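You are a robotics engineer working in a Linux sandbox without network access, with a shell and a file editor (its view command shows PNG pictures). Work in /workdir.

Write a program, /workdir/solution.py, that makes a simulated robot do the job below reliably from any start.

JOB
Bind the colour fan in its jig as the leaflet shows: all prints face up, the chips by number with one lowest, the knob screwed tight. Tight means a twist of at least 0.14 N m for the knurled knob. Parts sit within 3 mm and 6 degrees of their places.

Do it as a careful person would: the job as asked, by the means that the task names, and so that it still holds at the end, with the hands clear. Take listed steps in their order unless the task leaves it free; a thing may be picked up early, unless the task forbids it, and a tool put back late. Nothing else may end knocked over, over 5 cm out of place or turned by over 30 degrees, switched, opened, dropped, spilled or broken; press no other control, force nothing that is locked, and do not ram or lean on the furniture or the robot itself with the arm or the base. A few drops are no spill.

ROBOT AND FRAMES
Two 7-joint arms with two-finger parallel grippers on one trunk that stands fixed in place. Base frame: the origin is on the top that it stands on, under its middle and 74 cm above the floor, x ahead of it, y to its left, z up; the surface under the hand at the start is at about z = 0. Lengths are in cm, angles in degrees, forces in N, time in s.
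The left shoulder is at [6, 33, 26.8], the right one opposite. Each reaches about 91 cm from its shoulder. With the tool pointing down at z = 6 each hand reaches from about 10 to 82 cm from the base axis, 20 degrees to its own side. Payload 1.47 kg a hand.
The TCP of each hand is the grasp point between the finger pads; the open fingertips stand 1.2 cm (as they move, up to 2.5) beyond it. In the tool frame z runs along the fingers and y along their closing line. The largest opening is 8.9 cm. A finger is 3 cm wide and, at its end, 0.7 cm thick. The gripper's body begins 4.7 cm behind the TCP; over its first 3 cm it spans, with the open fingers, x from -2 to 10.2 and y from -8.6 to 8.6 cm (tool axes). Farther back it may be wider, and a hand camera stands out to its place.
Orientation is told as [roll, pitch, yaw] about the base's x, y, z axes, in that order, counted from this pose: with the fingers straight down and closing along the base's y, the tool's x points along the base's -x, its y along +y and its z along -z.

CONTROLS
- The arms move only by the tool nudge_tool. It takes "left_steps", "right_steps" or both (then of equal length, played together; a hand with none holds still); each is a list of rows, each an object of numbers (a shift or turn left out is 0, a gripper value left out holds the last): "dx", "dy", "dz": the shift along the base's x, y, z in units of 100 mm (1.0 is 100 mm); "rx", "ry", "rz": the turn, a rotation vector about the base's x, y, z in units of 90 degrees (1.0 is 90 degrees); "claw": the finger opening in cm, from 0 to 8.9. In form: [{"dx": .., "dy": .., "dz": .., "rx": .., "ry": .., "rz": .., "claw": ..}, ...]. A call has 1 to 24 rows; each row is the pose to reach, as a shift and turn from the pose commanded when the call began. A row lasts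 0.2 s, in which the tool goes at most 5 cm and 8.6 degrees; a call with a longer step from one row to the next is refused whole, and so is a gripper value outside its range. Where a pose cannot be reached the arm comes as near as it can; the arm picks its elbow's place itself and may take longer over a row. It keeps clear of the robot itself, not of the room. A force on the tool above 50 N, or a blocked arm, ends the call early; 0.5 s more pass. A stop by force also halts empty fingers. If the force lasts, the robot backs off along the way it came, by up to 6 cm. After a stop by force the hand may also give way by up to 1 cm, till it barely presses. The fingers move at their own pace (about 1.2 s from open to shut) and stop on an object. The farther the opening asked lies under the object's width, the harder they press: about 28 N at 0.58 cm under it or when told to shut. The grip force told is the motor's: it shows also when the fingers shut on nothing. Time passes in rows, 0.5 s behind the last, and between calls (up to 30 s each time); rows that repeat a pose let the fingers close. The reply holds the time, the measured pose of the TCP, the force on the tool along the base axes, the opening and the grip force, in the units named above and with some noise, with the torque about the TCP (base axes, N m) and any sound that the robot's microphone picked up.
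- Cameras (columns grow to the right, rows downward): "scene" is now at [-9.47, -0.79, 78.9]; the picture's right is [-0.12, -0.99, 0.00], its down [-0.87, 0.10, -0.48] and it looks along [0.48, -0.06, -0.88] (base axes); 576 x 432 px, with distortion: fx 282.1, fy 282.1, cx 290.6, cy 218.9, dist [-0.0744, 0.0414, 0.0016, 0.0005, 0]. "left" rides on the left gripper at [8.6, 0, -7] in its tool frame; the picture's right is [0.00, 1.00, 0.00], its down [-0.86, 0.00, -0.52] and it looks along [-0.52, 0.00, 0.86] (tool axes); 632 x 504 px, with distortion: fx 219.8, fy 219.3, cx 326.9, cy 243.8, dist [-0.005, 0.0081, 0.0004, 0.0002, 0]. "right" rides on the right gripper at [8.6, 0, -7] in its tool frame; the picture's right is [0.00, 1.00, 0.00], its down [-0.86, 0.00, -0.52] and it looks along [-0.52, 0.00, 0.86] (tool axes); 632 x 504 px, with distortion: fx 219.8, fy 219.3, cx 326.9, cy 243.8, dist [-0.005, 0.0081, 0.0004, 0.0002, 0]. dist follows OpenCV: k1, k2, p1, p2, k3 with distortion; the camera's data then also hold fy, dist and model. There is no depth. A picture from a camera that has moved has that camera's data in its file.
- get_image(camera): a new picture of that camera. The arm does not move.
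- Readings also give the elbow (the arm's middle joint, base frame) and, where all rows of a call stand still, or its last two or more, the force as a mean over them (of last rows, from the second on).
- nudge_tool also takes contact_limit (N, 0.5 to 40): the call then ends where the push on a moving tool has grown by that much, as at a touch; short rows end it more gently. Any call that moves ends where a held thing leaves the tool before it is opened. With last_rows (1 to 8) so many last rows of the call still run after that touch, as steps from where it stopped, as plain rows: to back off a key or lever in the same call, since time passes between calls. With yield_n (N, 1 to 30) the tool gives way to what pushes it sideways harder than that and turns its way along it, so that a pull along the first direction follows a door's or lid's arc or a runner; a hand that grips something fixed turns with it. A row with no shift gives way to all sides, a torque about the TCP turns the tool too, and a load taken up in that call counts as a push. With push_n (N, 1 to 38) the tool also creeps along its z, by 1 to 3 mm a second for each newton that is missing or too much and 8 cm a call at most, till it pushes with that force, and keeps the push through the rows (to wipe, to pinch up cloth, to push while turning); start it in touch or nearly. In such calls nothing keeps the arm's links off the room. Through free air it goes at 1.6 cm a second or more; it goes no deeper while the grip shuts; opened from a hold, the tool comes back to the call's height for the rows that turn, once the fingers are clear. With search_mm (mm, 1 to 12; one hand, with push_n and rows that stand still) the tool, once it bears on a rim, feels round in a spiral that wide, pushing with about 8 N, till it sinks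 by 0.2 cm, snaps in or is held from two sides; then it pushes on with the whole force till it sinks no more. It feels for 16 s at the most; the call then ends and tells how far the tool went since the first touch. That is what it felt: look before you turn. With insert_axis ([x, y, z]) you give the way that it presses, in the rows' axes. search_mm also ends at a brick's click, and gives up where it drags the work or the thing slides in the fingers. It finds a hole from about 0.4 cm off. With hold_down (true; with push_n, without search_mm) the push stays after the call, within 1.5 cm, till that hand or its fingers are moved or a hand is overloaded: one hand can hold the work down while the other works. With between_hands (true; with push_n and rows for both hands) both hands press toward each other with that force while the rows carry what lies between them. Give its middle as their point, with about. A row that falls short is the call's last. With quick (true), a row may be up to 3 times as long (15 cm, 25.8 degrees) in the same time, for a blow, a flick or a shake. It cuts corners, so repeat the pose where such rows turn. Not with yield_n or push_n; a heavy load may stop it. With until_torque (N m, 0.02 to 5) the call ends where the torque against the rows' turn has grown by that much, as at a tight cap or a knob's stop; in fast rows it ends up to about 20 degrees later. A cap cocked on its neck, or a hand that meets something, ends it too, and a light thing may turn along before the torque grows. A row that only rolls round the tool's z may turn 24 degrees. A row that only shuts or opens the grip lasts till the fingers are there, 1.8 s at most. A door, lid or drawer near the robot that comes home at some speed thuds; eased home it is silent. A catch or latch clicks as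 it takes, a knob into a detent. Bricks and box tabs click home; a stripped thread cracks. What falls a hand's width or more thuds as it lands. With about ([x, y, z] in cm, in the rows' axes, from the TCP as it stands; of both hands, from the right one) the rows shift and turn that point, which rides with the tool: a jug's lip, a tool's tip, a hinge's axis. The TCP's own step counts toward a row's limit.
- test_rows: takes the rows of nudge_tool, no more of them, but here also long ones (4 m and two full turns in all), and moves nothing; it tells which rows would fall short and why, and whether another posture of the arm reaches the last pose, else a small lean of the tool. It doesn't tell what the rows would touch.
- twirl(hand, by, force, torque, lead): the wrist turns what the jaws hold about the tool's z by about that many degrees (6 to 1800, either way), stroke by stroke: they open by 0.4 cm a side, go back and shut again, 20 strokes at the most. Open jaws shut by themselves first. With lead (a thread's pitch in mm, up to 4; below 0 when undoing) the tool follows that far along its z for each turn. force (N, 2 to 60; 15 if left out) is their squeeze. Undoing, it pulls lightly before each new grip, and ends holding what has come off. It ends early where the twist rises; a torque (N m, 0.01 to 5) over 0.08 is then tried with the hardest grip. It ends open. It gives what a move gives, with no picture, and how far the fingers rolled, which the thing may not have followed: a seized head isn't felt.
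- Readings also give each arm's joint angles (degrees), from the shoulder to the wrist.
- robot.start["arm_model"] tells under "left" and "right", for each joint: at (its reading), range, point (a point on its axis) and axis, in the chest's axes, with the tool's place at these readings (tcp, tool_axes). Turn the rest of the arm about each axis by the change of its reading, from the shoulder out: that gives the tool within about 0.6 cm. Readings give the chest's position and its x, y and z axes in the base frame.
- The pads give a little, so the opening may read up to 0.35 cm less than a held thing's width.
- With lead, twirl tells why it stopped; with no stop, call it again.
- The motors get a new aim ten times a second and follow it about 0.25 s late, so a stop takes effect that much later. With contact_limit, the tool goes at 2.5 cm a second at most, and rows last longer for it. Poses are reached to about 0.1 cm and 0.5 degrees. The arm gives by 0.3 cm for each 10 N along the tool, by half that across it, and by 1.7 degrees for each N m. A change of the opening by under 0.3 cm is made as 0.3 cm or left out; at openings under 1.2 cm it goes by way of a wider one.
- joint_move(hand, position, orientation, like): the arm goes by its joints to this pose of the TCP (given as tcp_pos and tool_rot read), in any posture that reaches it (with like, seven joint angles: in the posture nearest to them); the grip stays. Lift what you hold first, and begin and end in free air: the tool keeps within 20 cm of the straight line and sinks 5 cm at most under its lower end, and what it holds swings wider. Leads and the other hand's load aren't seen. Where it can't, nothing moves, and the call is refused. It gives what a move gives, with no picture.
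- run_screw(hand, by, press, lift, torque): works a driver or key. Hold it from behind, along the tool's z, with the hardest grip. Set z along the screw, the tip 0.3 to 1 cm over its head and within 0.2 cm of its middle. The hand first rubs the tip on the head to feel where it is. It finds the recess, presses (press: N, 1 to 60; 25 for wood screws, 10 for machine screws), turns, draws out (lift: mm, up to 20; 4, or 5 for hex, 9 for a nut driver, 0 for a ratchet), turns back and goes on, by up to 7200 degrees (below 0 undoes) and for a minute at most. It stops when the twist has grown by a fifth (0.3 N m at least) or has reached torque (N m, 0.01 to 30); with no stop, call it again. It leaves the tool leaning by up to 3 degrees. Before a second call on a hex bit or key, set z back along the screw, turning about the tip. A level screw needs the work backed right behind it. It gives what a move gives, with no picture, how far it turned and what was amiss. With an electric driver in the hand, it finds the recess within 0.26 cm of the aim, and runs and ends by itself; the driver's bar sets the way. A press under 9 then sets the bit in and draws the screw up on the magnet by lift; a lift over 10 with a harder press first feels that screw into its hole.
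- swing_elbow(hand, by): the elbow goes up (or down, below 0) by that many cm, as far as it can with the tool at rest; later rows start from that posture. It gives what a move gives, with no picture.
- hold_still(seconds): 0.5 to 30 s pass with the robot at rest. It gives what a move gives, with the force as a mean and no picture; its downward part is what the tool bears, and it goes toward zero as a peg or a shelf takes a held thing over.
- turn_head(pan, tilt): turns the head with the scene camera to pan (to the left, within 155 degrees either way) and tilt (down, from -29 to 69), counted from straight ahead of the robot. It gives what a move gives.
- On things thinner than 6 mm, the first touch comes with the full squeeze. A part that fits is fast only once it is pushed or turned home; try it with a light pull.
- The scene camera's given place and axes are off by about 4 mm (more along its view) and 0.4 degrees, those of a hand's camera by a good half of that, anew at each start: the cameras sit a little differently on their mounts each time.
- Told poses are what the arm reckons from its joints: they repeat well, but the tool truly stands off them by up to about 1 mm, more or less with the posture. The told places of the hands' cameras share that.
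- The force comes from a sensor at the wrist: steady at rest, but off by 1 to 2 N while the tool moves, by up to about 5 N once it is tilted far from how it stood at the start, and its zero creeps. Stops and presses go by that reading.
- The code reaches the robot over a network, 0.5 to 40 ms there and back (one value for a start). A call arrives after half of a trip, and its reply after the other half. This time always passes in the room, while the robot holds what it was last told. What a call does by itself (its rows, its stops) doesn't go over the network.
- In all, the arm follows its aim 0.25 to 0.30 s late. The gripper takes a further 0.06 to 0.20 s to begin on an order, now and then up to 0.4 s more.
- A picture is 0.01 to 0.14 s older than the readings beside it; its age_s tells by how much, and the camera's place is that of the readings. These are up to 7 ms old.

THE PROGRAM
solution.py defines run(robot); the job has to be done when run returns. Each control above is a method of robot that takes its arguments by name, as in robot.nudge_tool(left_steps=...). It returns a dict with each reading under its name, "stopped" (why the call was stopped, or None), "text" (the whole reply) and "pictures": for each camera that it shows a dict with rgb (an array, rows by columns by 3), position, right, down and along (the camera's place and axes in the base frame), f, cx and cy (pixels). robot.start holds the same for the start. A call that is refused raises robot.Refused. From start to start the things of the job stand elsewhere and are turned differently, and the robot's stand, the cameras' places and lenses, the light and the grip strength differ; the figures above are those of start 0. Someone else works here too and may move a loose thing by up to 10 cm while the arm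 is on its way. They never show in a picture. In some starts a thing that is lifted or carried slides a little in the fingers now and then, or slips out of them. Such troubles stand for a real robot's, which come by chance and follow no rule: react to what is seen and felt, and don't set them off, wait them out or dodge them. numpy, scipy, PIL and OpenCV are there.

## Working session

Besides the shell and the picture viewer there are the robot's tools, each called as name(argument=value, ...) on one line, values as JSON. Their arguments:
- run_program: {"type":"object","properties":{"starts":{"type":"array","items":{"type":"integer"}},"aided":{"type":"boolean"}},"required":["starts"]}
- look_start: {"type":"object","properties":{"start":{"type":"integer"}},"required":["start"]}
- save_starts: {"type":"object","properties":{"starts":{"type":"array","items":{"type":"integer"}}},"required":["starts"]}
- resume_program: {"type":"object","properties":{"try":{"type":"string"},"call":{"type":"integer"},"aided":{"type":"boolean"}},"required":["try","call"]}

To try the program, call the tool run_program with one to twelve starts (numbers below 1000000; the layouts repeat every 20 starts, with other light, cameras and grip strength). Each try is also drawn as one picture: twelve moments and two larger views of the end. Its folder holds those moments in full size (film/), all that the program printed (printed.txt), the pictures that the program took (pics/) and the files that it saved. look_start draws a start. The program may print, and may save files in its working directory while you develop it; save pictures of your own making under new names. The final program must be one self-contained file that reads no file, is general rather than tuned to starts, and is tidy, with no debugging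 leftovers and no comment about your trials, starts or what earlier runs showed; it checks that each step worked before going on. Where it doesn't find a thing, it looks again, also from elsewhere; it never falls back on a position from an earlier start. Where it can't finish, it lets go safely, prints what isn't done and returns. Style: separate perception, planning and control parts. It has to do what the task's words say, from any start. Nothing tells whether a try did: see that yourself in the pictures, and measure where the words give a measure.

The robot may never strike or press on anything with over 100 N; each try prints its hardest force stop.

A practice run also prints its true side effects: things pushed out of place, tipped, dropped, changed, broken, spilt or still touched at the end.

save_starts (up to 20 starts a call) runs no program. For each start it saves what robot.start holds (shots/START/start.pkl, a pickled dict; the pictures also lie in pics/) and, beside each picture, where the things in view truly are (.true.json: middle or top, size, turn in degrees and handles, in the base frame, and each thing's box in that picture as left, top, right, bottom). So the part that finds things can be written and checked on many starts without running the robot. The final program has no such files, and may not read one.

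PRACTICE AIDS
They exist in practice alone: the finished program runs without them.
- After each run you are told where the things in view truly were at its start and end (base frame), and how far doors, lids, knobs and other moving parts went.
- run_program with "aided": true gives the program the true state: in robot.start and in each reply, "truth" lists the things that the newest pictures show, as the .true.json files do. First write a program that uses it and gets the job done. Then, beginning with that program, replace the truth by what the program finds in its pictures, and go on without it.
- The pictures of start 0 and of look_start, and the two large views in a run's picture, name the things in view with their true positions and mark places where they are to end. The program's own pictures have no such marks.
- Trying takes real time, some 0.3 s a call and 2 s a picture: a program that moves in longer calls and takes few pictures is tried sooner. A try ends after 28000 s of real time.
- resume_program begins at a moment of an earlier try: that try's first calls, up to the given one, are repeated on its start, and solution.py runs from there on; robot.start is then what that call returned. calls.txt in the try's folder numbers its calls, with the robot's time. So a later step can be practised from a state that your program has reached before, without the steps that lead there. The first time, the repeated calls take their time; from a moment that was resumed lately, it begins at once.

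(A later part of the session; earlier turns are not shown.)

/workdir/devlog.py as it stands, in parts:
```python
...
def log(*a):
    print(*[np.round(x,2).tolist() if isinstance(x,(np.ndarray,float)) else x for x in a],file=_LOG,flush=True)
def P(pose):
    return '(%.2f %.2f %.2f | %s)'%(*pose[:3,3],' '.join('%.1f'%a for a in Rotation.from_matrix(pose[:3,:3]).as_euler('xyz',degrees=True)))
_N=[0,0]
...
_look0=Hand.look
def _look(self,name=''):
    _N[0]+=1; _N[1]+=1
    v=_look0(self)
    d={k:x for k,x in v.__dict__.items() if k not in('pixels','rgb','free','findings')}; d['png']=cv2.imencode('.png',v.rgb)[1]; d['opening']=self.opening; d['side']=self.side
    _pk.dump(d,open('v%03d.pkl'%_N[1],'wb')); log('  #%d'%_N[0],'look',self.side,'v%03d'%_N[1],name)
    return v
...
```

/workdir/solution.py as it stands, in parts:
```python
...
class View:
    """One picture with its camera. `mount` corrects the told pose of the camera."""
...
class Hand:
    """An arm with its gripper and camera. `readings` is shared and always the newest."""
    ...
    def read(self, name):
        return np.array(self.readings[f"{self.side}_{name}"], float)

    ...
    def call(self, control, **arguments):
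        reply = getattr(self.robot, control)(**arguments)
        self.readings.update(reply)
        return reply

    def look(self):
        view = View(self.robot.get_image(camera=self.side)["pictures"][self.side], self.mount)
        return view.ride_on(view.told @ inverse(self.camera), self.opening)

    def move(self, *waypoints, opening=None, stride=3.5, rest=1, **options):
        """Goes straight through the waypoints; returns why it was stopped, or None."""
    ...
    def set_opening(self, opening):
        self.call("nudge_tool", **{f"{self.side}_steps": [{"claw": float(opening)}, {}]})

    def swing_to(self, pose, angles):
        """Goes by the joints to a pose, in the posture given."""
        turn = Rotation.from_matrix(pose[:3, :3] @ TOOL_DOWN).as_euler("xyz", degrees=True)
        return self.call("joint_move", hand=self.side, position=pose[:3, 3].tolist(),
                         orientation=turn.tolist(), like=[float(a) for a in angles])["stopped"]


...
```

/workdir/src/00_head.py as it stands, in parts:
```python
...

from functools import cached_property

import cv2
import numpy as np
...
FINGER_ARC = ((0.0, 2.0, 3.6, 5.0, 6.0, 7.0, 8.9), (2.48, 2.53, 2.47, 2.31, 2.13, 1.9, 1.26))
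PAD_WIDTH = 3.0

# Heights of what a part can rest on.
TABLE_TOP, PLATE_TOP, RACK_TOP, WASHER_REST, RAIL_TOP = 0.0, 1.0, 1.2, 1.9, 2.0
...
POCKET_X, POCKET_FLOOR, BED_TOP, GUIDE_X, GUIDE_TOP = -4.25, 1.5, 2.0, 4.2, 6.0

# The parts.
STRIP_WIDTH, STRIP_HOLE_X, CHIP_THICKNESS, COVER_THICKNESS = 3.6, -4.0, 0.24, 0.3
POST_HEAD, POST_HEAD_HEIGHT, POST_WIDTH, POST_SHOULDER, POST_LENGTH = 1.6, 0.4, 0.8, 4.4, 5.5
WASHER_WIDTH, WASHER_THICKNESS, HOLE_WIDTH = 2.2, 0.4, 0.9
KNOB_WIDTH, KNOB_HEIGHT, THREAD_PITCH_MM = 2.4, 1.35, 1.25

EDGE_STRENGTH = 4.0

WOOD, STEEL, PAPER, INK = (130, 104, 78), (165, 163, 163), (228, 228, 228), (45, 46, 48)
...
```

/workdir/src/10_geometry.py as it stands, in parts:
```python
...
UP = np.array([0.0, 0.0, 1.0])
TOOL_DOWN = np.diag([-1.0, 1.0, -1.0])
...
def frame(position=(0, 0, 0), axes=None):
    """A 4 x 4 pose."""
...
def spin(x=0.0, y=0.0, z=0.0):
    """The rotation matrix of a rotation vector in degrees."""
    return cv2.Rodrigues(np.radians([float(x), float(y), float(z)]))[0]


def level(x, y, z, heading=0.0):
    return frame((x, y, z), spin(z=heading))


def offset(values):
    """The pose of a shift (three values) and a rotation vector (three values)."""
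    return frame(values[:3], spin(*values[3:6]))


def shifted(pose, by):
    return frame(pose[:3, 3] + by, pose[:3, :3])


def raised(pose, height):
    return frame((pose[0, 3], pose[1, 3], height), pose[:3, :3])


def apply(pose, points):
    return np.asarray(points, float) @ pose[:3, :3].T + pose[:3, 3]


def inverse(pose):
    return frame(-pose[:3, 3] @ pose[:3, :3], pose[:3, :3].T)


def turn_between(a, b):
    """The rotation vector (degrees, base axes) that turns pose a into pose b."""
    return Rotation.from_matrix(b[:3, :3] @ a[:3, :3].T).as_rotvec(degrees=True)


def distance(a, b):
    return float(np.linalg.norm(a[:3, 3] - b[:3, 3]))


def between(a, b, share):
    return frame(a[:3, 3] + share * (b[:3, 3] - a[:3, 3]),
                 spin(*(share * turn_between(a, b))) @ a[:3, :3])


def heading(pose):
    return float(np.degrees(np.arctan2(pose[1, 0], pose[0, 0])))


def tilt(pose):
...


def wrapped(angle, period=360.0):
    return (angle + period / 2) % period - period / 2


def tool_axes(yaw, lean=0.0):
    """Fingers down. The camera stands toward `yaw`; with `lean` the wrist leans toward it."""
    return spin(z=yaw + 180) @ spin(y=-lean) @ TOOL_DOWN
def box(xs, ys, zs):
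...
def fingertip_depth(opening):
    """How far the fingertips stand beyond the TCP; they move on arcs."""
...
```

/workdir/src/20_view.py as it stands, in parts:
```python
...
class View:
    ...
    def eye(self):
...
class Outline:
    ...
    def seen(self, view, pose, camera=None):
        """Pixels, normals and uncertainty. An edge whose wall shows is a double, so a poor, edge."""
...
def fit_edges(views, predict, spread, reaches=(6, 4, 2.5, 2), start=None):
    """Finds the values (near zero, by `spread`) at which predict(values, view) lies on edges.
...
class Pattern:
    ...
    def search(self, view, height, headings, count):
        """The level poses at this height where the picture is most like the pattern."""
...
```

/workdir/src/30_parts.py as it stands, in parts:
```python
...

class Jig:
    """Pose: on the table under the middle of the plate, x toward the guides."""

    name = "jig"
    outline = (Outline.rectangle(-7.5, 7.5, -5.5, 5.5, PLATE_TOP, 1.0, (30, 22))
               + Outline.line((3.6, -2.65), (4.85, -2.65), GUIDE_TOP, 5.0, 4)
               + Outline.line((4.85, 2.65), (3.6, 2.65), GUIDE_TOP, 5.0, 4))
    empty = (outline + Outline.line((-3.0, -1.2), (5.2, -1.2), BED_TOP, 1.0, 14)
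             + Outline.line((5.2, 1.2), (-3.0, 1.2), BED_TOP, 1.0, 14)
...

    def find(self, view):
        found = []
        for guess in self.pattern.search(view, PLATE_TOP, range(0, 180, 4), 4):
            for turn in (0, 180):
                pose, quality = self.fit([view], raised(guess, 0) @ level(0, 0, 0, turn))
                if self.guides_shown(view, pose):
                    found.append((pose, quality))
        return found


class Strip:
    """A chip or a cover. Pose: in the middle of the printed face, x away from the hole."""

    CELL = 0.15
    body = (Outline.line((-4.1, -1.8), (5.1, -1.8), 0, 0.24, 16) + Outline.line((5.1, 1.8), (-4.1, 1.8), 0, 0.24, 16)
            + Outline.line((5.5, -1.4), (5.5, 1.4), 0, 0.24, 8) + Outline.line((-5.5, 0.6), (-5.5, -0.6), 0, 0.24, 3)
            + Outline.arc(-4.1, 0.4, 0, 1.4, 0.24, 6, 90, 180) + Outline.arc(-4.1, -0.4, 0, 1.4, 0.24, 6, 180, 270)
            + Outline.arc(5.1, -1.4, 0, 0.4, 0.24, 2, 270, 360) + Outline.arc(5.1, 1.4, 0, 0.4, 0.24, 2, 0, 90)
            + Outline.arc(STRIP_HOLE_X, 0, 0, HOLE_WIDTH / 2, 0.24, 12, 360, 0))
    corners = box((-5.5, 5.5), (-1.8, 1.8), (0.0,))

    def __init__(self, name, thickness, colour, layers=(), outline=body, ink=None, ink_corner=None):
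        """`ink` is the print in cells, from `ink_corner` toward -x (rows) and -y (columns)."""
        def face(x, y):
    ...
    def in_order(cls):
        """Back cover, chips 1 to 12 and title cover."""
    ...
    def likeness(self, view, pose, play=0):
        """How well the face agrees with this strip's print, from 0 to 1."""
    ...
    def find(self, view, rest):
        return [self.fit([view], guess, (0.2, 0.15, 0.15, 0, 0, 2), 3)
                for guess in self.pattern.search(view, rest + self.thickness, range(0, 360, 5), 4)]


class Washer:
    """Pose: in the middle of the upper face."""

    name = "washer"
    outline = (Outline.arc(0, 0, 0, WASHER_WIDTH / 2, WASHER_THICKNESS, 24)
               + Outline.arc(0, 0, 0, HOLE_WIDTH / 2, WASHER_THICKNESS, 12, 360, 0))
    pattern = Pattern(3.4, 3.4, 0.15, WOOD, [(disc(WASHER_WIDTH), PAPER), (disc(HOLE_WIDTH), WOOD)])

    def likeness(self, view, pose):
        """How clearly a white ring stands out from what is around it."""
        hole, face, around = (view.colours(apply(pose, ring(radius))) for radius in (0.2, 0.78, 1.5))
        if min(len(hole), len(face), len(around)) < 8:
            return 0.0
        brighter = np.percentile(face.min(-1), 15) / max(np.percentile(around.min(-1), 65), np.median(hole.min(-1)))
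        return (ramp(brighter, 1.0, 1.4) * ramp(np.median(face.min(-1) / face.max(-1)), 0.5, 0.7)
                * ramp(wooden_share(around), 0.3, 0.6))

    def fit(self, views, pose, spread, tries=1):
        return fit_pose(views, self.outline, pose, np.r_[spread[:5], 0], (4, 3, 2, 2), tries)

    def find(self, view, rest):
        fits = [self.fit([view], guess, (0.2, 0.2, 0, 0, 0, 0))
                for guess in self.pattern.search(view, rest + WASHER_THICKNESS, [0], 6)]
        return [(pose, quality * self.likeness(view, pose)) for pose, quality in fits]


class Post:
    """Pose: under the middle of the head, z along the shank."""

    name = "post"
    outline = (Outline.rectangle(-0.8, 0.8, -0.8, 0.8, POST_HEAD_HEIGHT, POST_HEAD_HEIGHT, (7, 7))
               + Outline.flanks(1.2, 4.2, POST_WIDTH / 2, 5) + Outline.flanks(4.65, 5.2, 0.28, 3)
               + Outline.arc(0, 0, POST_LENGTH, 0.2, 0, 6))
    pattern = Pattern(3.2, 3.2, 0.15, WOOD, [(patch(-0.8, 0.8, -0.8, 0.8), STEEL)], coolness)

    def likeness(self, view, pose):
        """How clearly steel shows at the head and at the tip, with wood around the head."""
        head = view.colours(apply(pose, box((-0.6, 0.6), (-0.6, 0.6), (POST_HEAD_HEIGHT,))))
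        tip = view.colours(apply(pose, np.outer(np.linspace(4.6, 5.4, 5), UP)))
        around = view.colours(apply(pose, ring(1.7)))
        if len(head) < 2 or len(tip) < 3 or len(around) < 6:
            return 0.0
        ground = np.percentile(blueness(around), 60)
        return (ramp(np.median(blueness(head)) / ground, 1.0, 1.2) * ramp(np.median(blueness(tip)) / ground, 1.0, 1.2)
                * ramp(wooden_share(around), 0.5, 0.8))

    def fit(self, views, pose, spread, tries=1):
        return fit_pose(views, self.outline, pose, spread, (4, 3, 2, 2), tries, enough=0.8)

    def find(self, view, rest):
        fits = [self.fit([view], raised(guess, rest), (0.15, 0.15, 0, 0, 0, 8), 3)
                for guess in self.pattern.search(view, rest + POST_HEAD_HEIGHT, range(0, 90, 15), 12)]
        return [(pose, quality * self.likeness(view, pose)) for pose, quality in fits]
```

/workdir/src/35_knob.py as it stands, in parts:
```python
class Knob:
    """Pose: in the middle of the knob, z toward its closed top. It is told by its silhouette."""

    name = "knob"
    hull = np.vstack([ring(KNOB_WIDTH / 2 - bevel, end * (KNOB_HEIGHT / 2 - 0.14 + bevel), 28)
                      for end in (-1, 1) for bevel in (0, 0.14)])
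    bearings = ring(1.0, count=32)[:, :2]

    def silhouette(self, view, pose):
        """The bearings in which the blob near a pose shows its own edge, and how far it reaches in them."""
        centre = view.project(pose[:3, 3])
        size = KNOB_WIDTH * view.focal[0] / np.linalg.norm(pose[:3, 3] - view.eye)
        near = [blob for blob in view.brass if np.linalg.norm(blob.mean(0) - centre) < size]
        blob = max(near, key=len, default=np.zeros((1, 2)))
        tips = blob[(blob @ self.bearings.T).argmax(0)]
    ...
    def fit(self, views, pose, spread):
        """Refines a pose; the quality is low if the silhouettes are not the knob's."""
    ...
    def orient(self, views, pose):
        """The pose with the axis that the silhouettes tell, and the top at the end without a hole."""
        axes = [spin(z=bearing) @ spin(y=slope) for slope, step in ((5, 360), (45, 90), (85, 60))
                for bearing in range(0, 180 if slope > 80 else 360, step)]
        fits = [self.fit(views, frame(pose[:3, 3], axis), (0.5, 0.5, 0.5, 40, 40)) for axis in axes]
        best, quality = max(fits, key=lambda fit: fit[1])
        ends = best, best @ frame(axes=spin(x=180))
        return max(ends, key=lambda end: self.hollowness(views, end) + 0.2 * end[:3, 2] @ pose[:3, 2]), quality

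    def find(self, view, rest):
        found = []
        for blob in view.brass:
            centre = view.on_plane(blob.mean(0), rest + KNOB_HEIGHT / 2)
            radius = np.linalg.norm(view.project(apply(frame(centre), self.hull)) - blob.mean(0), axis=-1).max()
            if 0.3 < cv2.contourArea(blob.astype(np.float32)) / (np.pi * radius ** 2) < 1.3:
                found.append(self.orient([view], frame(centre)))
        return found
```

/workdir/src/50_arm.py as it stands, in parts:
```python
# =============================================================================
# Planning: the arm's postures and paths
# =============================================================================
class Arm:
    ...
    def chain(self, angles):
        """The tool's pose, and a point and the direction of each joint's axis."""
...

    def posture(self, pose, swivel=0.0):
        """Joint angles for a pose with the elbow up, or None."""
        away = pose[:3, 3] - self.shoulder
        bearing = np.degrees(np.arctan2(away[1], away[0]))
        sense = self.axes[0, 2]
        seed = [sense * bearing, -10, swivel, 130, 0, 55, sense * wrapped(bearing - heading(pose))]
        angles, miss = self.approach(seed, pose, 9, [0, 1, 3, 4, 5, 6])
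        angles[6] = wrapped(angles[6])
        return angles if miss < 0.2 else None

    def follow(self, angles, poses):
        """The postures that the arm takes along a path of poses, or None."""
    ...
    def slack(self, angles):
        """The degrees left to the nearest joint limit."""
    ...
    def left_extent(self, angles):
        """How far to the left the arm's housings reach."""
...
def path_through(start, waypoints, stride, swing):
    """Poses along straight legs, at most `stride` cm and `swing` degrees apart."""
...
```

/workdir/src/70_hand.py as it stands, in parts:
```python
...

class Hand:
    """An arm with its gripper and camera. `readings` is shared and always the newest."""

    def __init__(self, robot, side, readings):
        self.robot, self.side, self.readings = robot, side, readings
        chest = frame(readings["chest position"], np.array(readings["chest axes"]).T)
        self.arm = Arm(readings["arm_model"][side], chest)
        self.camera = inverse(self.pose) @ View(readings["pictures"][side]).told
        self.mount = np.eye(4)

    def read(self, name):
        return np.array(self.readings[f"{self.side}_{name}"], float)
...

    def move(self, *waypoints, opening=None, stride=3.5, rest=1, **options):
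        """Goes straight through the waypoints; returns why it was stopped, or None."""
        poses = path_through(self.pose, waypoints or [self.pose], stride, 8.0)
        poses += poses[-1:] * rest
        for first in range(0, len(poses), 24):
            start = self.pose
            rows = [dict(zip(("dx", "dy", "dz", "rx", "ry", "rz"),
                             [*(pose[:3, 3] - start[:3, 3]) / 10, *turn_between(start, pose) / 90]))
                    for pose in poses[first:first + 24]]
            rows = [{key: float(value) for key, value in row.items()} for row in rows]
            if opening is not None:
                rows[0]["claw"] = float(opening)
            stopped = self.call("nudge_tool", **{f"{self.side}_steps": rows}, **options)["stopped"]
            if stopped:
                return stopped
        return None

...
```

```bash
cd /workdir
cat > build.sh <<'E'
#!/bin/bash
# build.sh final | build.sh [extra files]
cd /workdir
if [ "$1" = final ]; then cat src/*.py | grep -v '#dev$' > solution.py
else cat src/*.py devlog.py "$@" > solution.py; fi
python3 -m py_compile solution.py
E
python3 - <<'E'
s=open('src/50_arm.py').read()
s=s.replace('''# Planning: the arm's postures and paths''','''# Planning: postures, paths and grasps''')
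open('src/50_arm.py','w').write(s)
s=open('src/00_head.py').read()
s=s.replace('from functools import cached_property\n','from functools import cached_property\nfrom itertools import product\n')
s=s.replace('PAD_WIDTH = 3.0\n','PAD_WIDTH, PAD_TIP = 3.0, 2.5\n')
s=s.replace('''# The parts.
''','''STRIP_X, LEAFLET_X = -0.25, 20.5

# The parts.
''').replace('6.0\n\nSTRIP_X','6.0\nSTRIP_X')
s=s.replace('EDGE_STRENGTH = 4.0\n','''POST_TOP = POCKET_FLOOR + POST_LENGTH

# Heights of the TCP on its way and of the underside of what it carries; limits of the arms.
TRAVEL_HEIGHT, CARRY_HEIGHT = 14.0, 7.8
JOINT_SLACK, LEFT_LIMIT = 6.0, 51.0

# The twist (N m) that the knob is tightened with; 0.14 counts as tight.
KNOB_TWIST = 0.2

EDGE_STRENGTH = 4.0
''').replace('1.25\n\nPOST_TOP','1.25\nPOST_TOP')
open('src/00_head.py','w').write(s)
s=open('src/10_geometry.py').read()
s=s.replace('''def wrapped(''','''def bearing(vector):
    return float(np.degrees(np.arctan2(vector[1], vector[0])))


def wrapped(''').replace('''    return float(np.degrees(np.arctan2(pose[1, 0], pose[0, 0])))''','''    return bearing(pose[:3, 0])''')
open('src/10_geometry.py','w').write(s)
s=open('src/50_arm.py').read()
s=s.replace('''        away = pose[:3, 3] - self.shoulder
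        bearing = np.degrees(np.arctan2(away[1], away[0]))
        sense = self.axes[0, 2]
        seed = [sense * bearing, -10, swivel, 130, 0, 55, sense * wrapped(bearing - heading(pose))]
''','''        sense = self.axes[0, 2]
        seed = [sense * bearing(pose[:3, 3] - self.shoulder), -10, swivel, 130, 0, 55, -sense * self.twist(pose)]
''').replace('''    def posture(self''','''    def twist(self, pose):
        """How far the camera's side of the tool is turned from straight out."""
        return wrapped(bearing(pose[:3, 1]) + 90 - bearing(pose[:3, 3] - self.shoulder))

    def posture(self''')
open('src/50_arm.py','w').write(s)
E
python3 - <<'E'
import os; os.chdir('/workdir')
from dev import *
print(tool_axes(0), tool_axes(0,20), heading(frame(axes=tool_axes(30,20))), bearing(tool_axes(30,20)[:,1])+90)
E
cat > src/55_plan.py <<'E'
def lattice(*spans, step=1.0):
    return box(*(np.linspace(low, high, int(np.ceil(abs(high - low) / step)) + 1) for low, high in spans))


class Room:
    """What stands in the way of the grippers, and the ways that keep clear of it."""

    def __init__(self, jig):
        self.jig = jig
        self.stack_top = BED_TOP
        self.post_top = BED_TOP

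    def blocks(self):
        """Boxes as (frame, lowest corner, highest corner), with their margins."""
        leaflet = self.jig @ frame((LEAFLET_X, 0, 0), spin(y=30))
        return [(self.jig, (3.35, -2.9, 0), (5.1, 2.9, GUIDE_TOP + 0.3)),
                (self.jig, (-5.8, -1.8, 0), (5.3, 1.8, self.stack_top - 0.15)),
                (self.jig, (POCKET_X - 0.6, -0.6, 0), (POCKET_X + 0.6, 0.6, self.post_top)),
                (leaflet, (-1.5, -21.5, -2), (12, 25, 32))]

    def is_clear(self, tool, opening):
        half, tip = opening / 2, fingertip_depth(opening)
        finger = np.vstack([lattice((-1.5, 1.5), (half, half + 0.7), (tip - 3.7, tip)),
                            lattice((-1.5, 1.5), (half + 0.2, half + 2.6), (tip - 5.4, tip - 3.3))])
        body = apply(tool, np.vstack([lattice((-2, 3.75), (-half - 4.2, half + 4.2), (-7.7, -4.7)),
                                      lattice((3.75, 10.5), (-2.5, 2.5), (-10.5, -4.7)),
                                      lattice((-4, 4), (-5, 5), (-26, -8), step=2.0)]))
        points = np.vstack([body, apply(tool, finger), apply(tool, finger * (1, -1, 1))])
        return body[:, 2].min() > RAIL_TOP + 0.8 and not any(
            ((local > low) & (local < high)).all(-1).any()
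            for pose, low, high in self.blocks() for local in [apply(inverse(pose), points)])

    def allows(self, arm, angles, waypoints, opening):
        """Whether the arm can go from a posture straight through the waypoints."""
        poses = path_through(arm.chain(angles)[0], waypoints, 4.0, 15.0)
        postures = arm.follow(angles, poses)
        return (postures is not None
                and all(arm.slack(q) > JOINT_SLACK and arm.left_extent(q) < LEFT_LIMIT for q in postures)
                and all(self.is_clear(pose, opening) for pose in poses))

    def posture_for(self, arm, waypoints, opening):
        """A posture at travel height from which the arm can go through the waypoints, or None."""
        if all(self.is_clear(pose, opening) for pose in waypoints):
            for swivel in (30, 15, 45) if arm.shoulder[1] > 0 else (0, -25):
                angles = arm.posture(aloft(waypoints[0]), swivel)
                if angles is not None and self.allows(arm, angles, waypoints, opening):
                    return angles
        return None

    def swing_is_clear(self, arm, start, end, opening):
        return all(self.is_clear(arm.chain(angles)[0], opening) for angles in np.linspace(start, end, 16)[1:-1])

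    def spots(self):
        """Places on the table before and behind the jig, where a part may be put down."""
        return apply(self.jig, [(12.5, 0, 0), (-13, 0, 0), (12.5, 4, 0), (12.5, -4, 0), (-13, 4, 0), (-13, -4, 0)])


def aloft(pose, height=TRAVEL_HEIGHT):
    return raised(pose, max(pose[2, 3], height))


def carry_way(arm, start, goal, height):
    """Up, across and down, turning the way that does not wind up the wrist."""
    first, last = aloft(start, height), aloft(goal, height)
    middle = between(first, last, 0.5)
    if abs(wrapped(arm.twist(middle) - (arm.twist(first) + arm.twist(last)) / 2)) > 90:
        middle = frame(middle[:3, 3], spin(z=180) @ middle[:3, :3])
    return [first, middle, last, goal]


def pinch(point, yaw=0.0, lean=0.0):
    """The tool's pose with the fingertips' middle over a point and their lowest corner level with it."""
    axes = tool_axes(yaw, lean)
    return frame(point + UP * PAD_WIDTH / 2 * abs(np.sin(np.radians(lean))) - PAD_TIP * axes[:, 2], axes)


def fingertip_height(tool):
    return float(apply(tool, box((-PAD_WIDTH / 2, PAD_WIDTH / 2), (0,), (PAD_TIP,)))[:, 2].min())


def yaws_near(yaw, step):
    return [yaw + turn for turn in sorted(range(step - 180, 181, step), key=abs)]


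class Step:
    """How one part is taken and where it goes.

    `base` is the height of the part's pose over its underside, `seat` that of its underside in
    the jig and `entry` that of the first thing it has to pass on its way down.
    """

    def __init__(self, part, width, base, seat, entry=POST_TOP, x=POCKET_X):
        self.part, self.width, self.base, self.seat, self.entry, self.x = part, width, base, seat, entry, x
        self.opening = width + 1.5

    def place(self, jig, underside):
        return jig @ level(self.x, 0, underside + self.base)


class StripStep(Step):
    def __init__(self, strip, seat):
        super().__init__(strip, STRIP_WIDTH, strip.thickness, seat, x=STRIP_X)

    def grasps(self, pose, attempt):
        """Pairs of the part's pose and the tool's pose in it, the best first."""
        for along, turn, lean in product(np.roll((0.5, -0.7, 1.7), -attempt), (0, 180), (0, 12, 20, 28, -15)):
            yield pose, pinch((along, 0, -self.base - 0.15 - 0.012 * abs(lean)), turn, lean)


class PostStep(Step):
    def __init__(self):
        super().__init__(Post(), POST_WIDTH, 0.0, POCKET_FLOOR, BED_TOP)
        self.opening = 3.0

    def grasps(self, pose, attempt):
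        for lean, yaw in product((0, 15), yaws_near(wrapped(heading(pose), 90), 90)):
            yield level(*pose[:3, 3], yaw), pinch((0, 0, 2.5), 0, lean)


class RoundStep(Step):
    """The washer or the knob. `reach` is the height of the fingertips over its underside."""

    def __init__(self, part, width, base, seat, reach):
        super().__init__(part, width, base, seat)
        self.reach = reach

    def grasps(self, pose, attempt):
        for yaw in np.roll(yaws_near(0, 30), -attempt):
            yield level(*pose[:3, 3], yaw), pinch((0, 0, self.reach - self.base))


def assembly_steps():
    steps, height = [PostStep()], BED_TOP
    for strip in Strip.in_order():
        steps.append(StripStep(strip, height))
        height += strip.thickness
    return steps + [RoundStep(Washer(), WASHER_WIDTH, WASHER_THICKNESS, height, -0.1),
                    RoundStep(Knob(), KNOB_WIDTH, KNOB_HEIGHT / 2, height + WASHER_THICKNESS, 0.25)]


def knob_turns(pose, spots):
    """Pairs of tool poses, to take the knob and to let it go, that turn its top upward.

    The hand takes it leaning one way and lets it go leaning the other; it then tips onto the
    nearest face. One that lies upside down comes to lie on its side first.
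    """
    slope, ground = tilt(pose), knob_underside(pose)
    overturned = slope > 135
    lean, aside = (22, -0.2) if overturned else (12, 0.95)
    yaws = yaws_near(0, 30) if slope > 168 else [bearing(pose[:3, 2])]
    for yaw, spot, last_yaw in product(yaws, spots, (90, -90, 60, -60, 120, -120, 0, 180)):
        tips = np.r_[pose[:2, 3], ground + 0.15] + spin(z=yaw) @ (aside, 0, 0)
        take = pinch(tips, yaw, lean)
        leave = frame(axes=tool_axes(last_yaw, max(lean - slope, -58)))
        knob = leave @ inverse(take) @ pose
        lift = -min(knob_underside(knob), fingertip_height(leave))
        yield take, shifted(leave, np.r_[spot[:2] - knob[:2, 3], lift])


def knob_underside(pose):
    return float(apply(pose, Knob.hull)[:, 2].min())


E
cat > src/80_job.py <<'E'
# =============================================================================
# Control: the job
# =============================================================================

class Job:
    """Takes the steps in order, each with a check and with further attempts."""

    def __init__(self, robot):
        self.robot = robot
        self.readings = dict(robot.start)
        self.left, self.right = (Hand(robot, side, self.readings) for side in ("left", "right"))
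        self.steps = assembly_steps()
        self.done = 0
        self.room = None
        self.busy = None
        self.views = []

    def run(self):
        self.room = Room(self.find_jig())
        self.park(self.left)
        for hand in (self.right, self.left):
            self.calibrate(hand)
        for step in self.steps:
            log('=========', step.part.name)  #dev
            self.install(step)
            self.done += 1

    # ---- moving about ----

    def hands_for(self, point):
        """The hands that may go to a point, the nearer first."""
        aside = point[1] - self.room.jig[1, 3]
        hands = (self.left, self.right) if aside > 4 else (self.right, self.left)
        return hands if abs(aside) < 12 else hands[:1]

    def park(self, hand):
        side = 1 if hand is self.left else -1
        pose = frame((self.room.jig[0, 3] + 3, self.room.jig[1, 3] + 31 * side, 16), tool_axes(0))
        self.swing(hand, pose, self.room.posture_for(hand.arm, [pose], hand.opening))
        self.busy = None
        self.views.insert(0, hand.look())

    def swing(self, hand, pose, angles):
        """Takes an empty hand to a pose by way of the posture above it."""
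        if angles is None:
            raise Mishap(f"the {hand.side} hand has no way to its place")
        hand.go(aloft(hand.pose))
        if not self.room.swing_is_clear(hand.arm, hand.angles, angles, hand.opening):
            back = [shifted(aloft(end), (-6, 0, 10)) for end in (hand.pose, pose)]
            hand.go(back[0])
            hand.swing_to(back[1], hand.arm.follow(angles, path_through(aloft(pose), back[1:], 4.0, 15.0))[-1])
        hand.swing_to(aloft(pose), angles)
        hand.go(pose)

    def travel(self, hand, pose, angles):
        if self.busy not in (None, hand):
            self.park(self.busy)
        self.busy = hand
        self.swing(hand, pose, angles)

    def look_from(self, point, yaws, hands=None):
        """A picture with the TCP at a point and the camera toward the first yaw that can be had."""
        for hand, yaw, lean in product(hands or self.hands_for(point), yaws, (0, 15)):
            pose = frame(point, tool_axes(yaw, lean))
            angles = self.room.posture_for(hand.arm, [pose], hand.opening)
            if angles is not None:
                self.travel(hand, pose, angles)
                return hand.look()
        return None

    # ---- finding things ----

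    def find_jig(self):
        def pictures():
            yield from (View(self.readings["pictures"][camera]) for camera in ("right", "left", "scene"))
            for hand, x, y in ((self.left, 30, 24), (self.right, 28, -8), (self.right, 22, -20), (self.left, 24, 16)):
                pose = frame((x, y, 30), tool_axes(0))
                hand.swing_to(pose, hand.arm.posture(pose, 30 if hand is self.left else 0))
                yield hand.look()
        for view in pictures():
            pose, quality = best_of(Jig().find(view))
            log('jig', pose, quality)  #dev
            if quality > 0.75:
                return pose
        raise Mishap("the jig is not to be seen")

    def calibrate(self, hand):
        """Learns from the empty jig how the hand's camera sits, and where the jig is for this arm."""
        jig, views = self.room.jig, []
        for yaw, x, height in ((0, 0, 20), (0, -1, 11), (65, -2, 12), (-65, -2, 12), (0, -4, 9.5)):
            views.append(self.look_from(apply(jig, (x, 0, height)), yaws_near(heading(jig) + yaw, 20), [hand]))
            if len(views) == 1:
                jig, _ = Jig().fit(views, jig, doubt=0.6, tries=12)
        hand.mount, hand.jig, quality = Jig().calibrate(views, jig)
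        log('CALIB', hand.side, hand.mount, hand.jig, quality)  #dev
        if quality < 0.6:
            raise Mishap(f"the {hand.side} camera does not make out the jig")
        self.room.jig = hand.jig
        self.views.clear()

    def fresh_views(self, near):
        """Pictures from ever more places, beginning around where a part was last known."""
        if near is not None:
            for yaw in (0, 90, -90):
                yield self.look_from(np.r_[near[:2, 3], 17], yaws_near(yaw, 45))
        for x, y in product((2, 10, -7), (-18, -32, 18, 32, 0, -45, 45)):
            yield self.look_from(apply(self.room.jig, (x, y, 16)), yaws_near(0, 90))

    def locate(self, part, near):
        """Where a part is, by the pictures at hand or else by new ones."""
        def pictures():
            yield from list(self.views)
            for view in filter(None, self.fresh_views(near)):
                self.views = [view] + self.views[:6]
                yield view
        for count, view in enumerate(pictures()):
            rests = part.rests if near is not None or count > 8 else part.rests[:1]
            pose, quality = best_of([found for rest in rests for found in part.find(view, rest)])
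            log('locate', part.name, view.number, pose, quality)  #dev
            if quality > part.sure:
                return pose
        raise Unfinished(f"the {part.name} is not to be found")

    def inspect(self, part, pose):
        """The pose of a small part from several sides."""
        views = []
        for yaw in (70, -70, 0):
            views.append(self.look_from(pose[:3, 3] + UP * part.look_height, yaws_near(yaw, 35)))
        return self.confirm(part, list(filter(None, views)), pose)

    def confirm(self, part, views, pose):
        fitted, quality = part.refit(views, pose)
        log('confirm', part.name, pose, '->', fitted, quality)  #dev
        if quality < part.likely:
            self.views = views[-1:]
            raise Mishap(f"the {part.name} is not where it was seen")
        return fitted

    # ---- one step ----

    def install(self, step):
        near = None
        for attempt in range(8):
            try:
                near = self.locate(step.part, near)
                if not isinstance(step.part, Strip):
                    near = self.inspect(step.part, near)
                if isinstance(step.part, Knob):
                    near = self.set_upright(step, near)
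                hand = self.pick(step, near, attempt)
                self.insert(step, hand)
                near = step.place(hand.jig, step.seat)
                if isinstance(step.part, Knob):
                    self.tighten(step, hand)
                self.check(step, hand)
                return
            except Mishap as mishap:
                print(f"{step.part.name}: {mishap}")
                log('MISHAP', step.part.name, str(mishap))  #dev
                near = self.recover(near)
        raise Unfinished(f"the {step.part.name} could not be put in place")

    def recover(self, near):
        """Frees the busy hand; returns where the part is to be looked for."""
        hand = self.busy
        if hand is not None and hand.held is not None:
            self.views.clear()
            if hand.holds():
                self.put_back(hand)
            near, hand.held = hand.pose @ hand.held, None
        return near

    def put_back(self, hand):
        """Sets what the hand holds down where it was taken."""
        above = shifted(hand.taken_at @ inverse(hand.held), UP)
        hand.move(*carry_way(hand.arm, hand.pose, above, hand.carry_height()))
        hand.press(shifted(above, -1.3 * UP))
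        hand.set_opening(hand.opening + 1.2)

    def pick(self, step, pose, attempt):
        for hand, (variant, grip) in product(self.hands_for(pose[:3, 3]), step.grasps(pose, attempt)):
            tool, seated = variant @ grip, step.place(hand.jig, step.seat + 0.6) @ grip
            height = step.place(hand.jig, CARRY_HEIGHT)[2, 3] + grip[2, 3]
            angles = self.room.posture_for(hand.arm, [tool, *carry_way(hand.arm, tool, seated, height)], step.opening)
            if angles is not None:
                break
        else:
            raise Unfinished(f"no hand can take the {step.part.name} where it lies")
        hand.set_opening(step.opening)
        self.travel(hand, shifted(tool, 4.5 * UP), angles)
        pose = self.confirm(step.part, [hand.look()], variant)
        self.take(hand, pose, pose @ grip, step.width)
        return hand

    def take(self, hand, pose, tool, width):
        """Goes down around a part and grips it."""
        hand.go(shifted(tool, 1.6 * UP))
        hand.press(tool, stride=0.25)
        if hand.pose[2, 3] > tool[2, 3] + 0.35:
            raise Mishap("something is in the way of the fingers")
        hand.grip(pose, width)

    def insert(self, step, hand):
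        """Carries the held part over its place and lowers it there."""
        def tool_at(underside, aside=(0, 0)):
            return step.place(hand.jig, underside) @ level(*aside, 0) @ inverse(hand.held)
        hand.go(*carry_way(hand.arm, hand.pose, tool_at(step.entry + 0.6), hand.carry_height()))
        for aside in ((0, 0), (0, 0), (0.12, 0), (-0.12, 0), (0, 0.12), (0, -0.12)):
            self.gauge(step, hand)
            hand.go(tool_at(step.entry + 0.3, aside), exact=True)
            low = tool_at(step.seat, aside)
            low = shifted(low, UP * max(0.0, self.room.stack_top + 0.1 - fingertip_height(low)))
            if not self.room.is_clear(low, hand.opening):
                raise Mishap("it has slid too far in the fingers")
            passed = max(low[2, 3], tool_at(step.entry - 1.4)[2, 3])
            hand.press(raised(low, passed)) or hand.press(low, stride=0.3)
            underside = (hand.pose @ hand.held)[2, 3] - step.base
            log('insert', aside, 'underside', underside, 'short', hand.pose[2, 3] - low[2, 3])  #dev
            if hand.pose[2, 3] < low[2, 3] + 0.2 or (isinstance(step.part, Knob) and underside < POST_TOP - 0.2):
                return
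            hand.go(tool_at(step.entry + 0.6))
        raise Mishap("it does not go down in its place")

    def gauge(self, step, hand):
        """Measures how the part sits in the fingers."""
        pose, quality = step.part.in_hand(hand.look(), hand.pose @ hand.held)
        log('gauge', inverse(hand.pose @ hand.held) @ pose, quality)  #dev
        if quality < step.part.likely:
            raise Mishap("it is not seen in the fingers")
        hand.held = inverse(hand.pose) @ pose

    def check(self, step, hand):
        """Lets go, and looks whether the part lies in its place."""
        hand.release(step.opening)
        hand.go(shifted(hand.pose, UP * (POST_TOP + 1.0 - fingertip_height(hand.pose))))
        seat = step.place(hand.jig, step.seat)
        pose, quality = step.part.seated(hand.look(), seat)
        miss = inverse(seat) @ pose
        log('check', miss, quality)  #dev
        if quality < step.part.likely or np.linalg.norm(miss[:3, 3]) > 0.3 or tilt(miss) > 5:
            self.views.clear()
            raise Mishap("it does not lie in its place")
        self.room.post_top = POST_TOP
        if isinstance(step.part, Strip):
            self.room.stack_top = step.seat + step.base

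    # ---- the knob ----

    def set_upright(self, step, pose):
        for _ in range(6):
            if tilt(pose) < 12:
                return pose
            pose = self.inspect(step.part, self.turn_knob(step, pose))
        raise Mishap("it does not come to stand on its open face")

    def turn_knob(self, step, pose):
        for hand, (take, leave) in product(self.hands_for(pose[:3, 3]), knob_turns(pose, self.room.spots())):
            way = carry_way(hand.arm, take, leave, CARRY_HEIGHT + 3)
            angles = self.room.posture_for(hand.arm, [take, *way], step.opening)
            if angles is not None:
                break
        else:
            raise Unfinished("no hand can turn the knob where it lies")
        log('turn_knob', hand.side, take, leave)  #dev
        hand.set_opening(step.opening)
        self.travel(hand, shifted(take, 4.5 * UP), angles)
        moved = self.confirm(step.part, [hand.look()], pose)[:3, 3] - pose[:3, 3]
        self.take(hand, shifted(pose, moved), shifted(take, moved), step.width)
        hand.go(*way[:-1], shifted(leave, UP))
        hand.press(shifted(leave, -0.4 * UP))
        pose = hand.pose @ hand.held
        hand.release(step.opening)
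        hand.go(shifted(hand.pose, 5 * UP))
        return pose

    def tighten(self, step, hand):
        """Screws the knob down until two calls in a row end at the full twist."""
        tight = 0
        for _ in range(8):
            reply = hand.call("twirl", hand=hand.side, by=720, torque=KNOB_TWIST, lead=THREAD_PITCH_MM, force=15)
            tight = tight + 1 if "torque" in (reply["stopped"] or "") else 0
            if tight == 2:
                return
        raise Mishap("it does not come tight")

    # ---- the end ----

    def finish(self):
        """Leaves both hands empty and clear of the work."""
        if self.busy is not None:
            self.recover(None)
            self.park(self.busy)


def best_of(fits):
    return max(fits, key=lambda fit: fit[1], default=(None, 0.0))


def run(robot):
    job = Job(robot)
    try:
        job.run()
        print("The fan is bound and the knob is tight.")
    except (Mishap, Unfinished, robot.Refused) as trouble:
        print(f"Stopped: {trouble}. Not done: {', '.join(step.part.name for step in job.steps[job.done:])}.")
    try:
        job.finish()
    except (Mishap, robot.Refused) as trouble:
        print(f"The hands could not be parked: {trouble}.")
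E
```

```text
[[ 1. -0.  0.]
 [-0. -1.  0.]
 [ 0.  0. -1.]] [[ 0.94 -0.   -0.34]
 [-0.   -1.    0.  ]
 [-0.34  0.   -0.94]] 30.00000000000001 30.000000000000007
```

```bash
cd /workdir && python3 - <<'E'
import re
s=open('src/50_arm.py').read()
s=s.replace("wrapped(bearing(pose[:3, 1]) + 90 - bearing(","wrapped(heading(pose) - bearing(")
open('src/50_arm.py','w').write(s)

s=open('src/30_parts.py').read()
s=s.replace('''class Jig:''','''def best_of(fits):
    return max(fits, key=lambda fit: fit[1], default=(None, 0.0))


def snapped(height, rests, reach=0.25):
    """The height of a known surface if one is close, else the height as measured."""
    rest = min(rests, key=lambda rest: abs(rest - height))
    return rest if abs(rest - height) < reach else height


class Jig:''')
s=s.replace('''    def find(self, view):
        found = []
        for guess in self.pattern.search(view, PLATE_TOP''','''    def calibrate(self, views, pose):
        """From views of the empty jig: the correction of the camera's pose, the jig's pose and the quality."""
        def predict(values, view):
            return self.empty.seen(view, pose @ level(*values[6:8], 0, values[8]), view.told @ offset(values[:6]))
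        values = None
        for count in range(1, len(views) + 1):
            values, quality = fit_edges(views[:count], predict, (0.2,) * 3 + (0.3,) * 3 + (0.4, 0.4, 1.0),
                                        (9, 6, 4, 3, 2), values)
        return offset(values[:6]), pose @ level(*values[6:8], 0, values[8]), quality

    def find(self, view):
        found = []
        for guess in self.pattern.search(view, PLATE_TOP''')
s=s.replace('''    CELL = 0.15
''','''    CELL = 0.15
    rests, sure, likely = (RAIL_TOP, RACK_TOP, TABLE_TOP), 0.75, 0.5
''')
s=s.replace('''range(0, 360, 5), 4)]
''','''range(0, 360, 5), 4)]

    def refit(self, views, pose):
        pose, quality = self.fit(views, pose, (0.2, 0.15, 0.2, 1, 1.5, 2), 6)
        if tilt(pose) < 2.5:
            height = snapped(pose[2, 3] - self.thickness, self.rests) + self.thickness
            return self.fit(views, level(*pose[:2, 3], height, heading(pose)), (0.1, 0.1, 0, 0, 0, 1), 3)
        return pose, quality

    def in_hand(self, view, pose):
        fitted = self.fit([view], pose, (0.1, 0.04, 0.05, 0.5, 1, 0.4), 3)
        if fitted[1] < 0.8:
            return best_of([fitted, self.fit([view], pose, (0.6, 0.05, 0.3, 1, 6, 0.5), 24)])
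        return fitted

    def seated(self, view, pose):
        return self.fit([view], pose, (0.08, 0.05, 0.08, 0.5, 1, 0.5), 4)
''')
s=s.replace('''class Washer:
    """Pose: in the middle of the upper face."""

    name = "washer"
''','''class SmallPart:
    """A part too small for one picture to tell its height. `base` is the height of its pose over its rest."""

    sure, likely = 0.65, 0.45

    def survey(self, views, pose):
        """The pose by pictures from several sides, on whichever surface they agree on."""
        fitted = self.refit(views, pose)
        if fitted[1] > 0.75:
            return fitted
        guesses = [guess for rest in self.rests for guess, quality in self.find(views[-1], rest)
                   if quality > self.likely and distance(guess, pose) < 4]
        return best_of([fitted, *(self.refit(views, guess) for guess in guesses)])

    def refit(self, views, pose):
        pose, quality = self.fit(views, pose, (0.15, 0.15, 0, 0, 0, 4), 4)
        return pose, quality * max(self.likeness(view, pose) for view in views)

    def in_hand(self, view, pose):
        return self.fit([view], pose, (0.15, 0.03, 0.05, 0.5, 2, 2), 4)

    def seated(self, view, pose):
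        return self.fit([view], pose, (0.08, 0.08, 0.05, 1, 1, 2), 3)


class Washer(SmallPart):
    """Pose: in the middle of the upper face."""

    name = "washer"
    rests = WASHER_REST, RACK_TOP, TABLE_TOP
    look_height = 8.0
''')
s=s.replace('''class Post:
    """Pose: under the middle of the head, z along the shank."""

    name = "post"
''','''class Post(SmallPart):
    """Pose: under the middle of the head, z along the shank."""

    name = "post"
    rests = RACK_TOP, TABLE_TOP
    look_height = 11.0
''').replace(' `base` is the height of its pose over its rest.','')
open('src/30_parts.py','w').write(s)

s=open('src/35_knob.py').read()
s=s.replace('''    name = "knob"
''','''    name = "knob"
    rests, sure, likely = (RACK_TOP, TABLE_TOP), 0.65, 0.45
    look_height = 7.5
''')
s=s.replace('''        best, quality = max(fits, key=lambda fit: fit[1])
''','''        best, quality = best_of(fits)
''')
s=s.replace('''                found.append(self.orient([view], frame(centre)))
        return found
''','''                found.append(self.orient([view], frame(centre)))
        return found

    def underside(self, pose):
        return float(apply(pose, self.hull)[:, 2].min())

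    def survey(self, views, pose):
        """The pose by pictures from several sides, set on the surface beneath it."""
        pose, quality = self.orient(views, pose)
        if tilt(pose) < 10:
            pose = frame(pose[:3, 3])
        return shifted(pose, UP * (snapped(self.underside(pose), self.rests, 0.3) - self.underside(pose))), quality

    def refit(self, views, pose):
        return self.fit(views, pose, (0.3, 0.3, 0.01, 0.1, 0.1) if tilt(pose) < 1 else (0.1, 0.1, 0.1, 1, 1))

    def in_hand(self, view, pose):
        return self.fit([view], pose, (0.2, 0.02, 0.02, 0.1, 1))

    def seated(self, view, pose):
        return self.fit([view], pose, (0.05, 0.05, 0.3, 0.5, 0.5))
''')
open('src/35_knob.py','w').write(s)

s=open('src/55_plan.py').read()
s=s[:s.index('def knob_underside')].replace('knob_underside(','Knob().underside(')
open('src/55_plan.py','w').write(s)

s=open('src/80_job.py').read()
s=s.replace('''def best_of(fits):
    return max(fits, key=lambda fit: fit[1], default=(None, 0.0))


''','')
s=s.replace("return self.confirm(part, list(filter(None, views)), pose)","return self.confirm(part, part.survey, list(filter(None, views)), pose)")
s=s.replace('''    def confirm(self, part, views, pose):
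        fitted, quality = part.refit(views, pose)''','''    def confirm(self, part, fit, views, pose):
        fitted, quality = fit(views, pose)''')
s=s.replace("self.confirm(step.part, [hand.look()]","self.confirm(step.part, step.part.refit, [hand.look()]")
open('src/80_job.py','w').write(s)

s=open('src/70_hand.py').read()
s=s.replace('''class Hand:
    """An arm with its gripper and camera. `readings` is shared and always the newest."""
''','''class Mishap(Exception):
    """Something went wrong that another attempt may set right."""


class Unfinished(Exception):
    """The job cannot be finished."""


class Hand:
    """An arm with its gripper and camera. `readings` is shared and always the newest.

    `held` is the pose of the held part in the tool frame, `jig` the jig's pose as this arm finds it.
    """
''')
s=s.replace('''        self.mount = np.eye(4)
''','''        self.mount = np.eye(4)
        self.jig = self.held = self.held_width = self.taken_at = None
''')
a=s.index('    def move(self')
s=s[:a]+'''    def move(self, *waypoints, stride=3.5, **options):
        """Goes straight through the waypoints; returns why it was stopped, or None."""
        poses = path_through(self.pose, waypoints, stride, 8.0)
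        poses.append(poses[-1])
        for first in range(0, len(poses), 24):
            start = self.pose
            rows = [dict(zip(("dx", "dy", "dz", "rx", "ry", "rz"),
                             np.r_[(pose[:3, 3] - start[:3, 3]) / 10, turn_between(start, pose) / 90].tolist()))
                    for pose in poses[first:first + 24]]
            stopped = self.call("nudge_tool", **{f"{self.side}_steps": rows}, **options)["stopped"]
            if self.held is not None and not self.holds():
                raise Mishap("it slipped out of the fingers")
            if stopped:
                return stopped
        return None

    def is_at(self, pose, within):
        return distance(self.pose, pose) < within and np.linalg.norm(turn_between(self.pose, pose)) < 6 * within

    def go(self, *waypoints, exact=False):
        """A move through free air."""
        within = 0.04 if exact else 0.3
        for way in (waypoints, waypoints[-1:], waypoints[-1:]):
            if all(self.is_at(pose, within) for pose in way):
                return
            if self.move(*way):
                raise Mishap(f"the {self.side} hand was stopped on its way")
        if not self.is_at(waypoints[-1], 1.0):
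            raise Mishap(f"the {self.side} hand fell short of its place")

    def press(self, pose, stride=0.12):
        """A slow move that ends at a touch; tells whether it did."""
        return bool(self.move(pose, stride=stride, contact_limit=3))

    def swing_to(self, pose, angles):
        """Goes by the joints to a pose, in the posture given."""
        if self.is_at(pose, 0.5) and np.abs(self.angles - angles).max() < 5:
            return
        turn = Rotation.from_matrix(pose[:3, :3] @ TOOL_DOWN).as_euler("xyz", degrees=True)
        if self.call("joint_move", hand=self.side, position=pose[:3, 3].tolist(),
                     orientation=turn.tolist(), like=angles.tolist())["stopped"]:
            raise Mishap(f"the {self.side} arm was stopped on its way")

    def set_opening(self, opening):
        if abs(opening - self.opening) > 0.15:
            self.call("nudge_tool", **{f"{self.side}_steps": [{"claw": float(opening)}, {}]})

    def grip(self, pose, width):
        """Shuts on the part at a pose, which the fingers centre between them."""
        self.set_opening(width - 0.45 if width > 1.5 else 0.0)
        self.held_width, self.taken_at = width, pose
        if not self.holds():
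            self.set_opening(max(self.opening, width) + 1.2)
            raise Mishap("the fingers did not get hold of it")
        self.held = inverse(self.pose) @ pose
        self.held[1, 3] = 0.0

    def holds(self):
        return abs(self.opening - self.held_width) < 0.25 and self.read("finger_force") > 3

    def release(self, opening):
        self.held = None
        self.set_opening(opening)

    def carry_height(self):
        """The height of the TCP at which the held part passes over the jig."""
        return CARRY_HEIGHT + self.pose[2, 3] - self.taken_at[2, 3] + 0.5


'''
open('src/70_hand.py','w').write(s)

s=open('devlog.py').read()
s=s.replace("np.round(x,2).tolist() if isinstance(x,(np.ndarray,float)) else x","P(x) if getattr(x,'shape',0)==(4,4) else np.round(x,2).tolist() if isinstance(x,(np.ndarray,float)) else x")
s=s.replace("    v=_look0(self)\n","    v=_look0(self); v.number=_N[1]\n")
open('devlog.py','w').write(s)
E
grep -n "carry_height\|taken_at" src/*.py
```

```text
src/70_hand.py:25:        self.jig = self.held = self.held_width = self.taken_at = None
src/70_hand.py:102:        self.held_width, self.taken_at = width, pose
src/70_hand.py:116:    def carry_height(self):
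src/70_hand.py:118:        return CARRY_HEIGHT + self.pose[2, 3] - self.taken_at[2, 3] + 0.5
src/80_job.py:175:        above = shifted(hand.taken_at @ inverse(hand.held), UP)
src/80_job.py:176:        hand.move(*carry_way(hand.arm, hand.pose, above, hand.carry_height()))
src/80_job.py:207:        hand.go(*carry_way(hand.arm, hand.pose, tool_at(step.entry + 0.6), hand.carry_height()))
```

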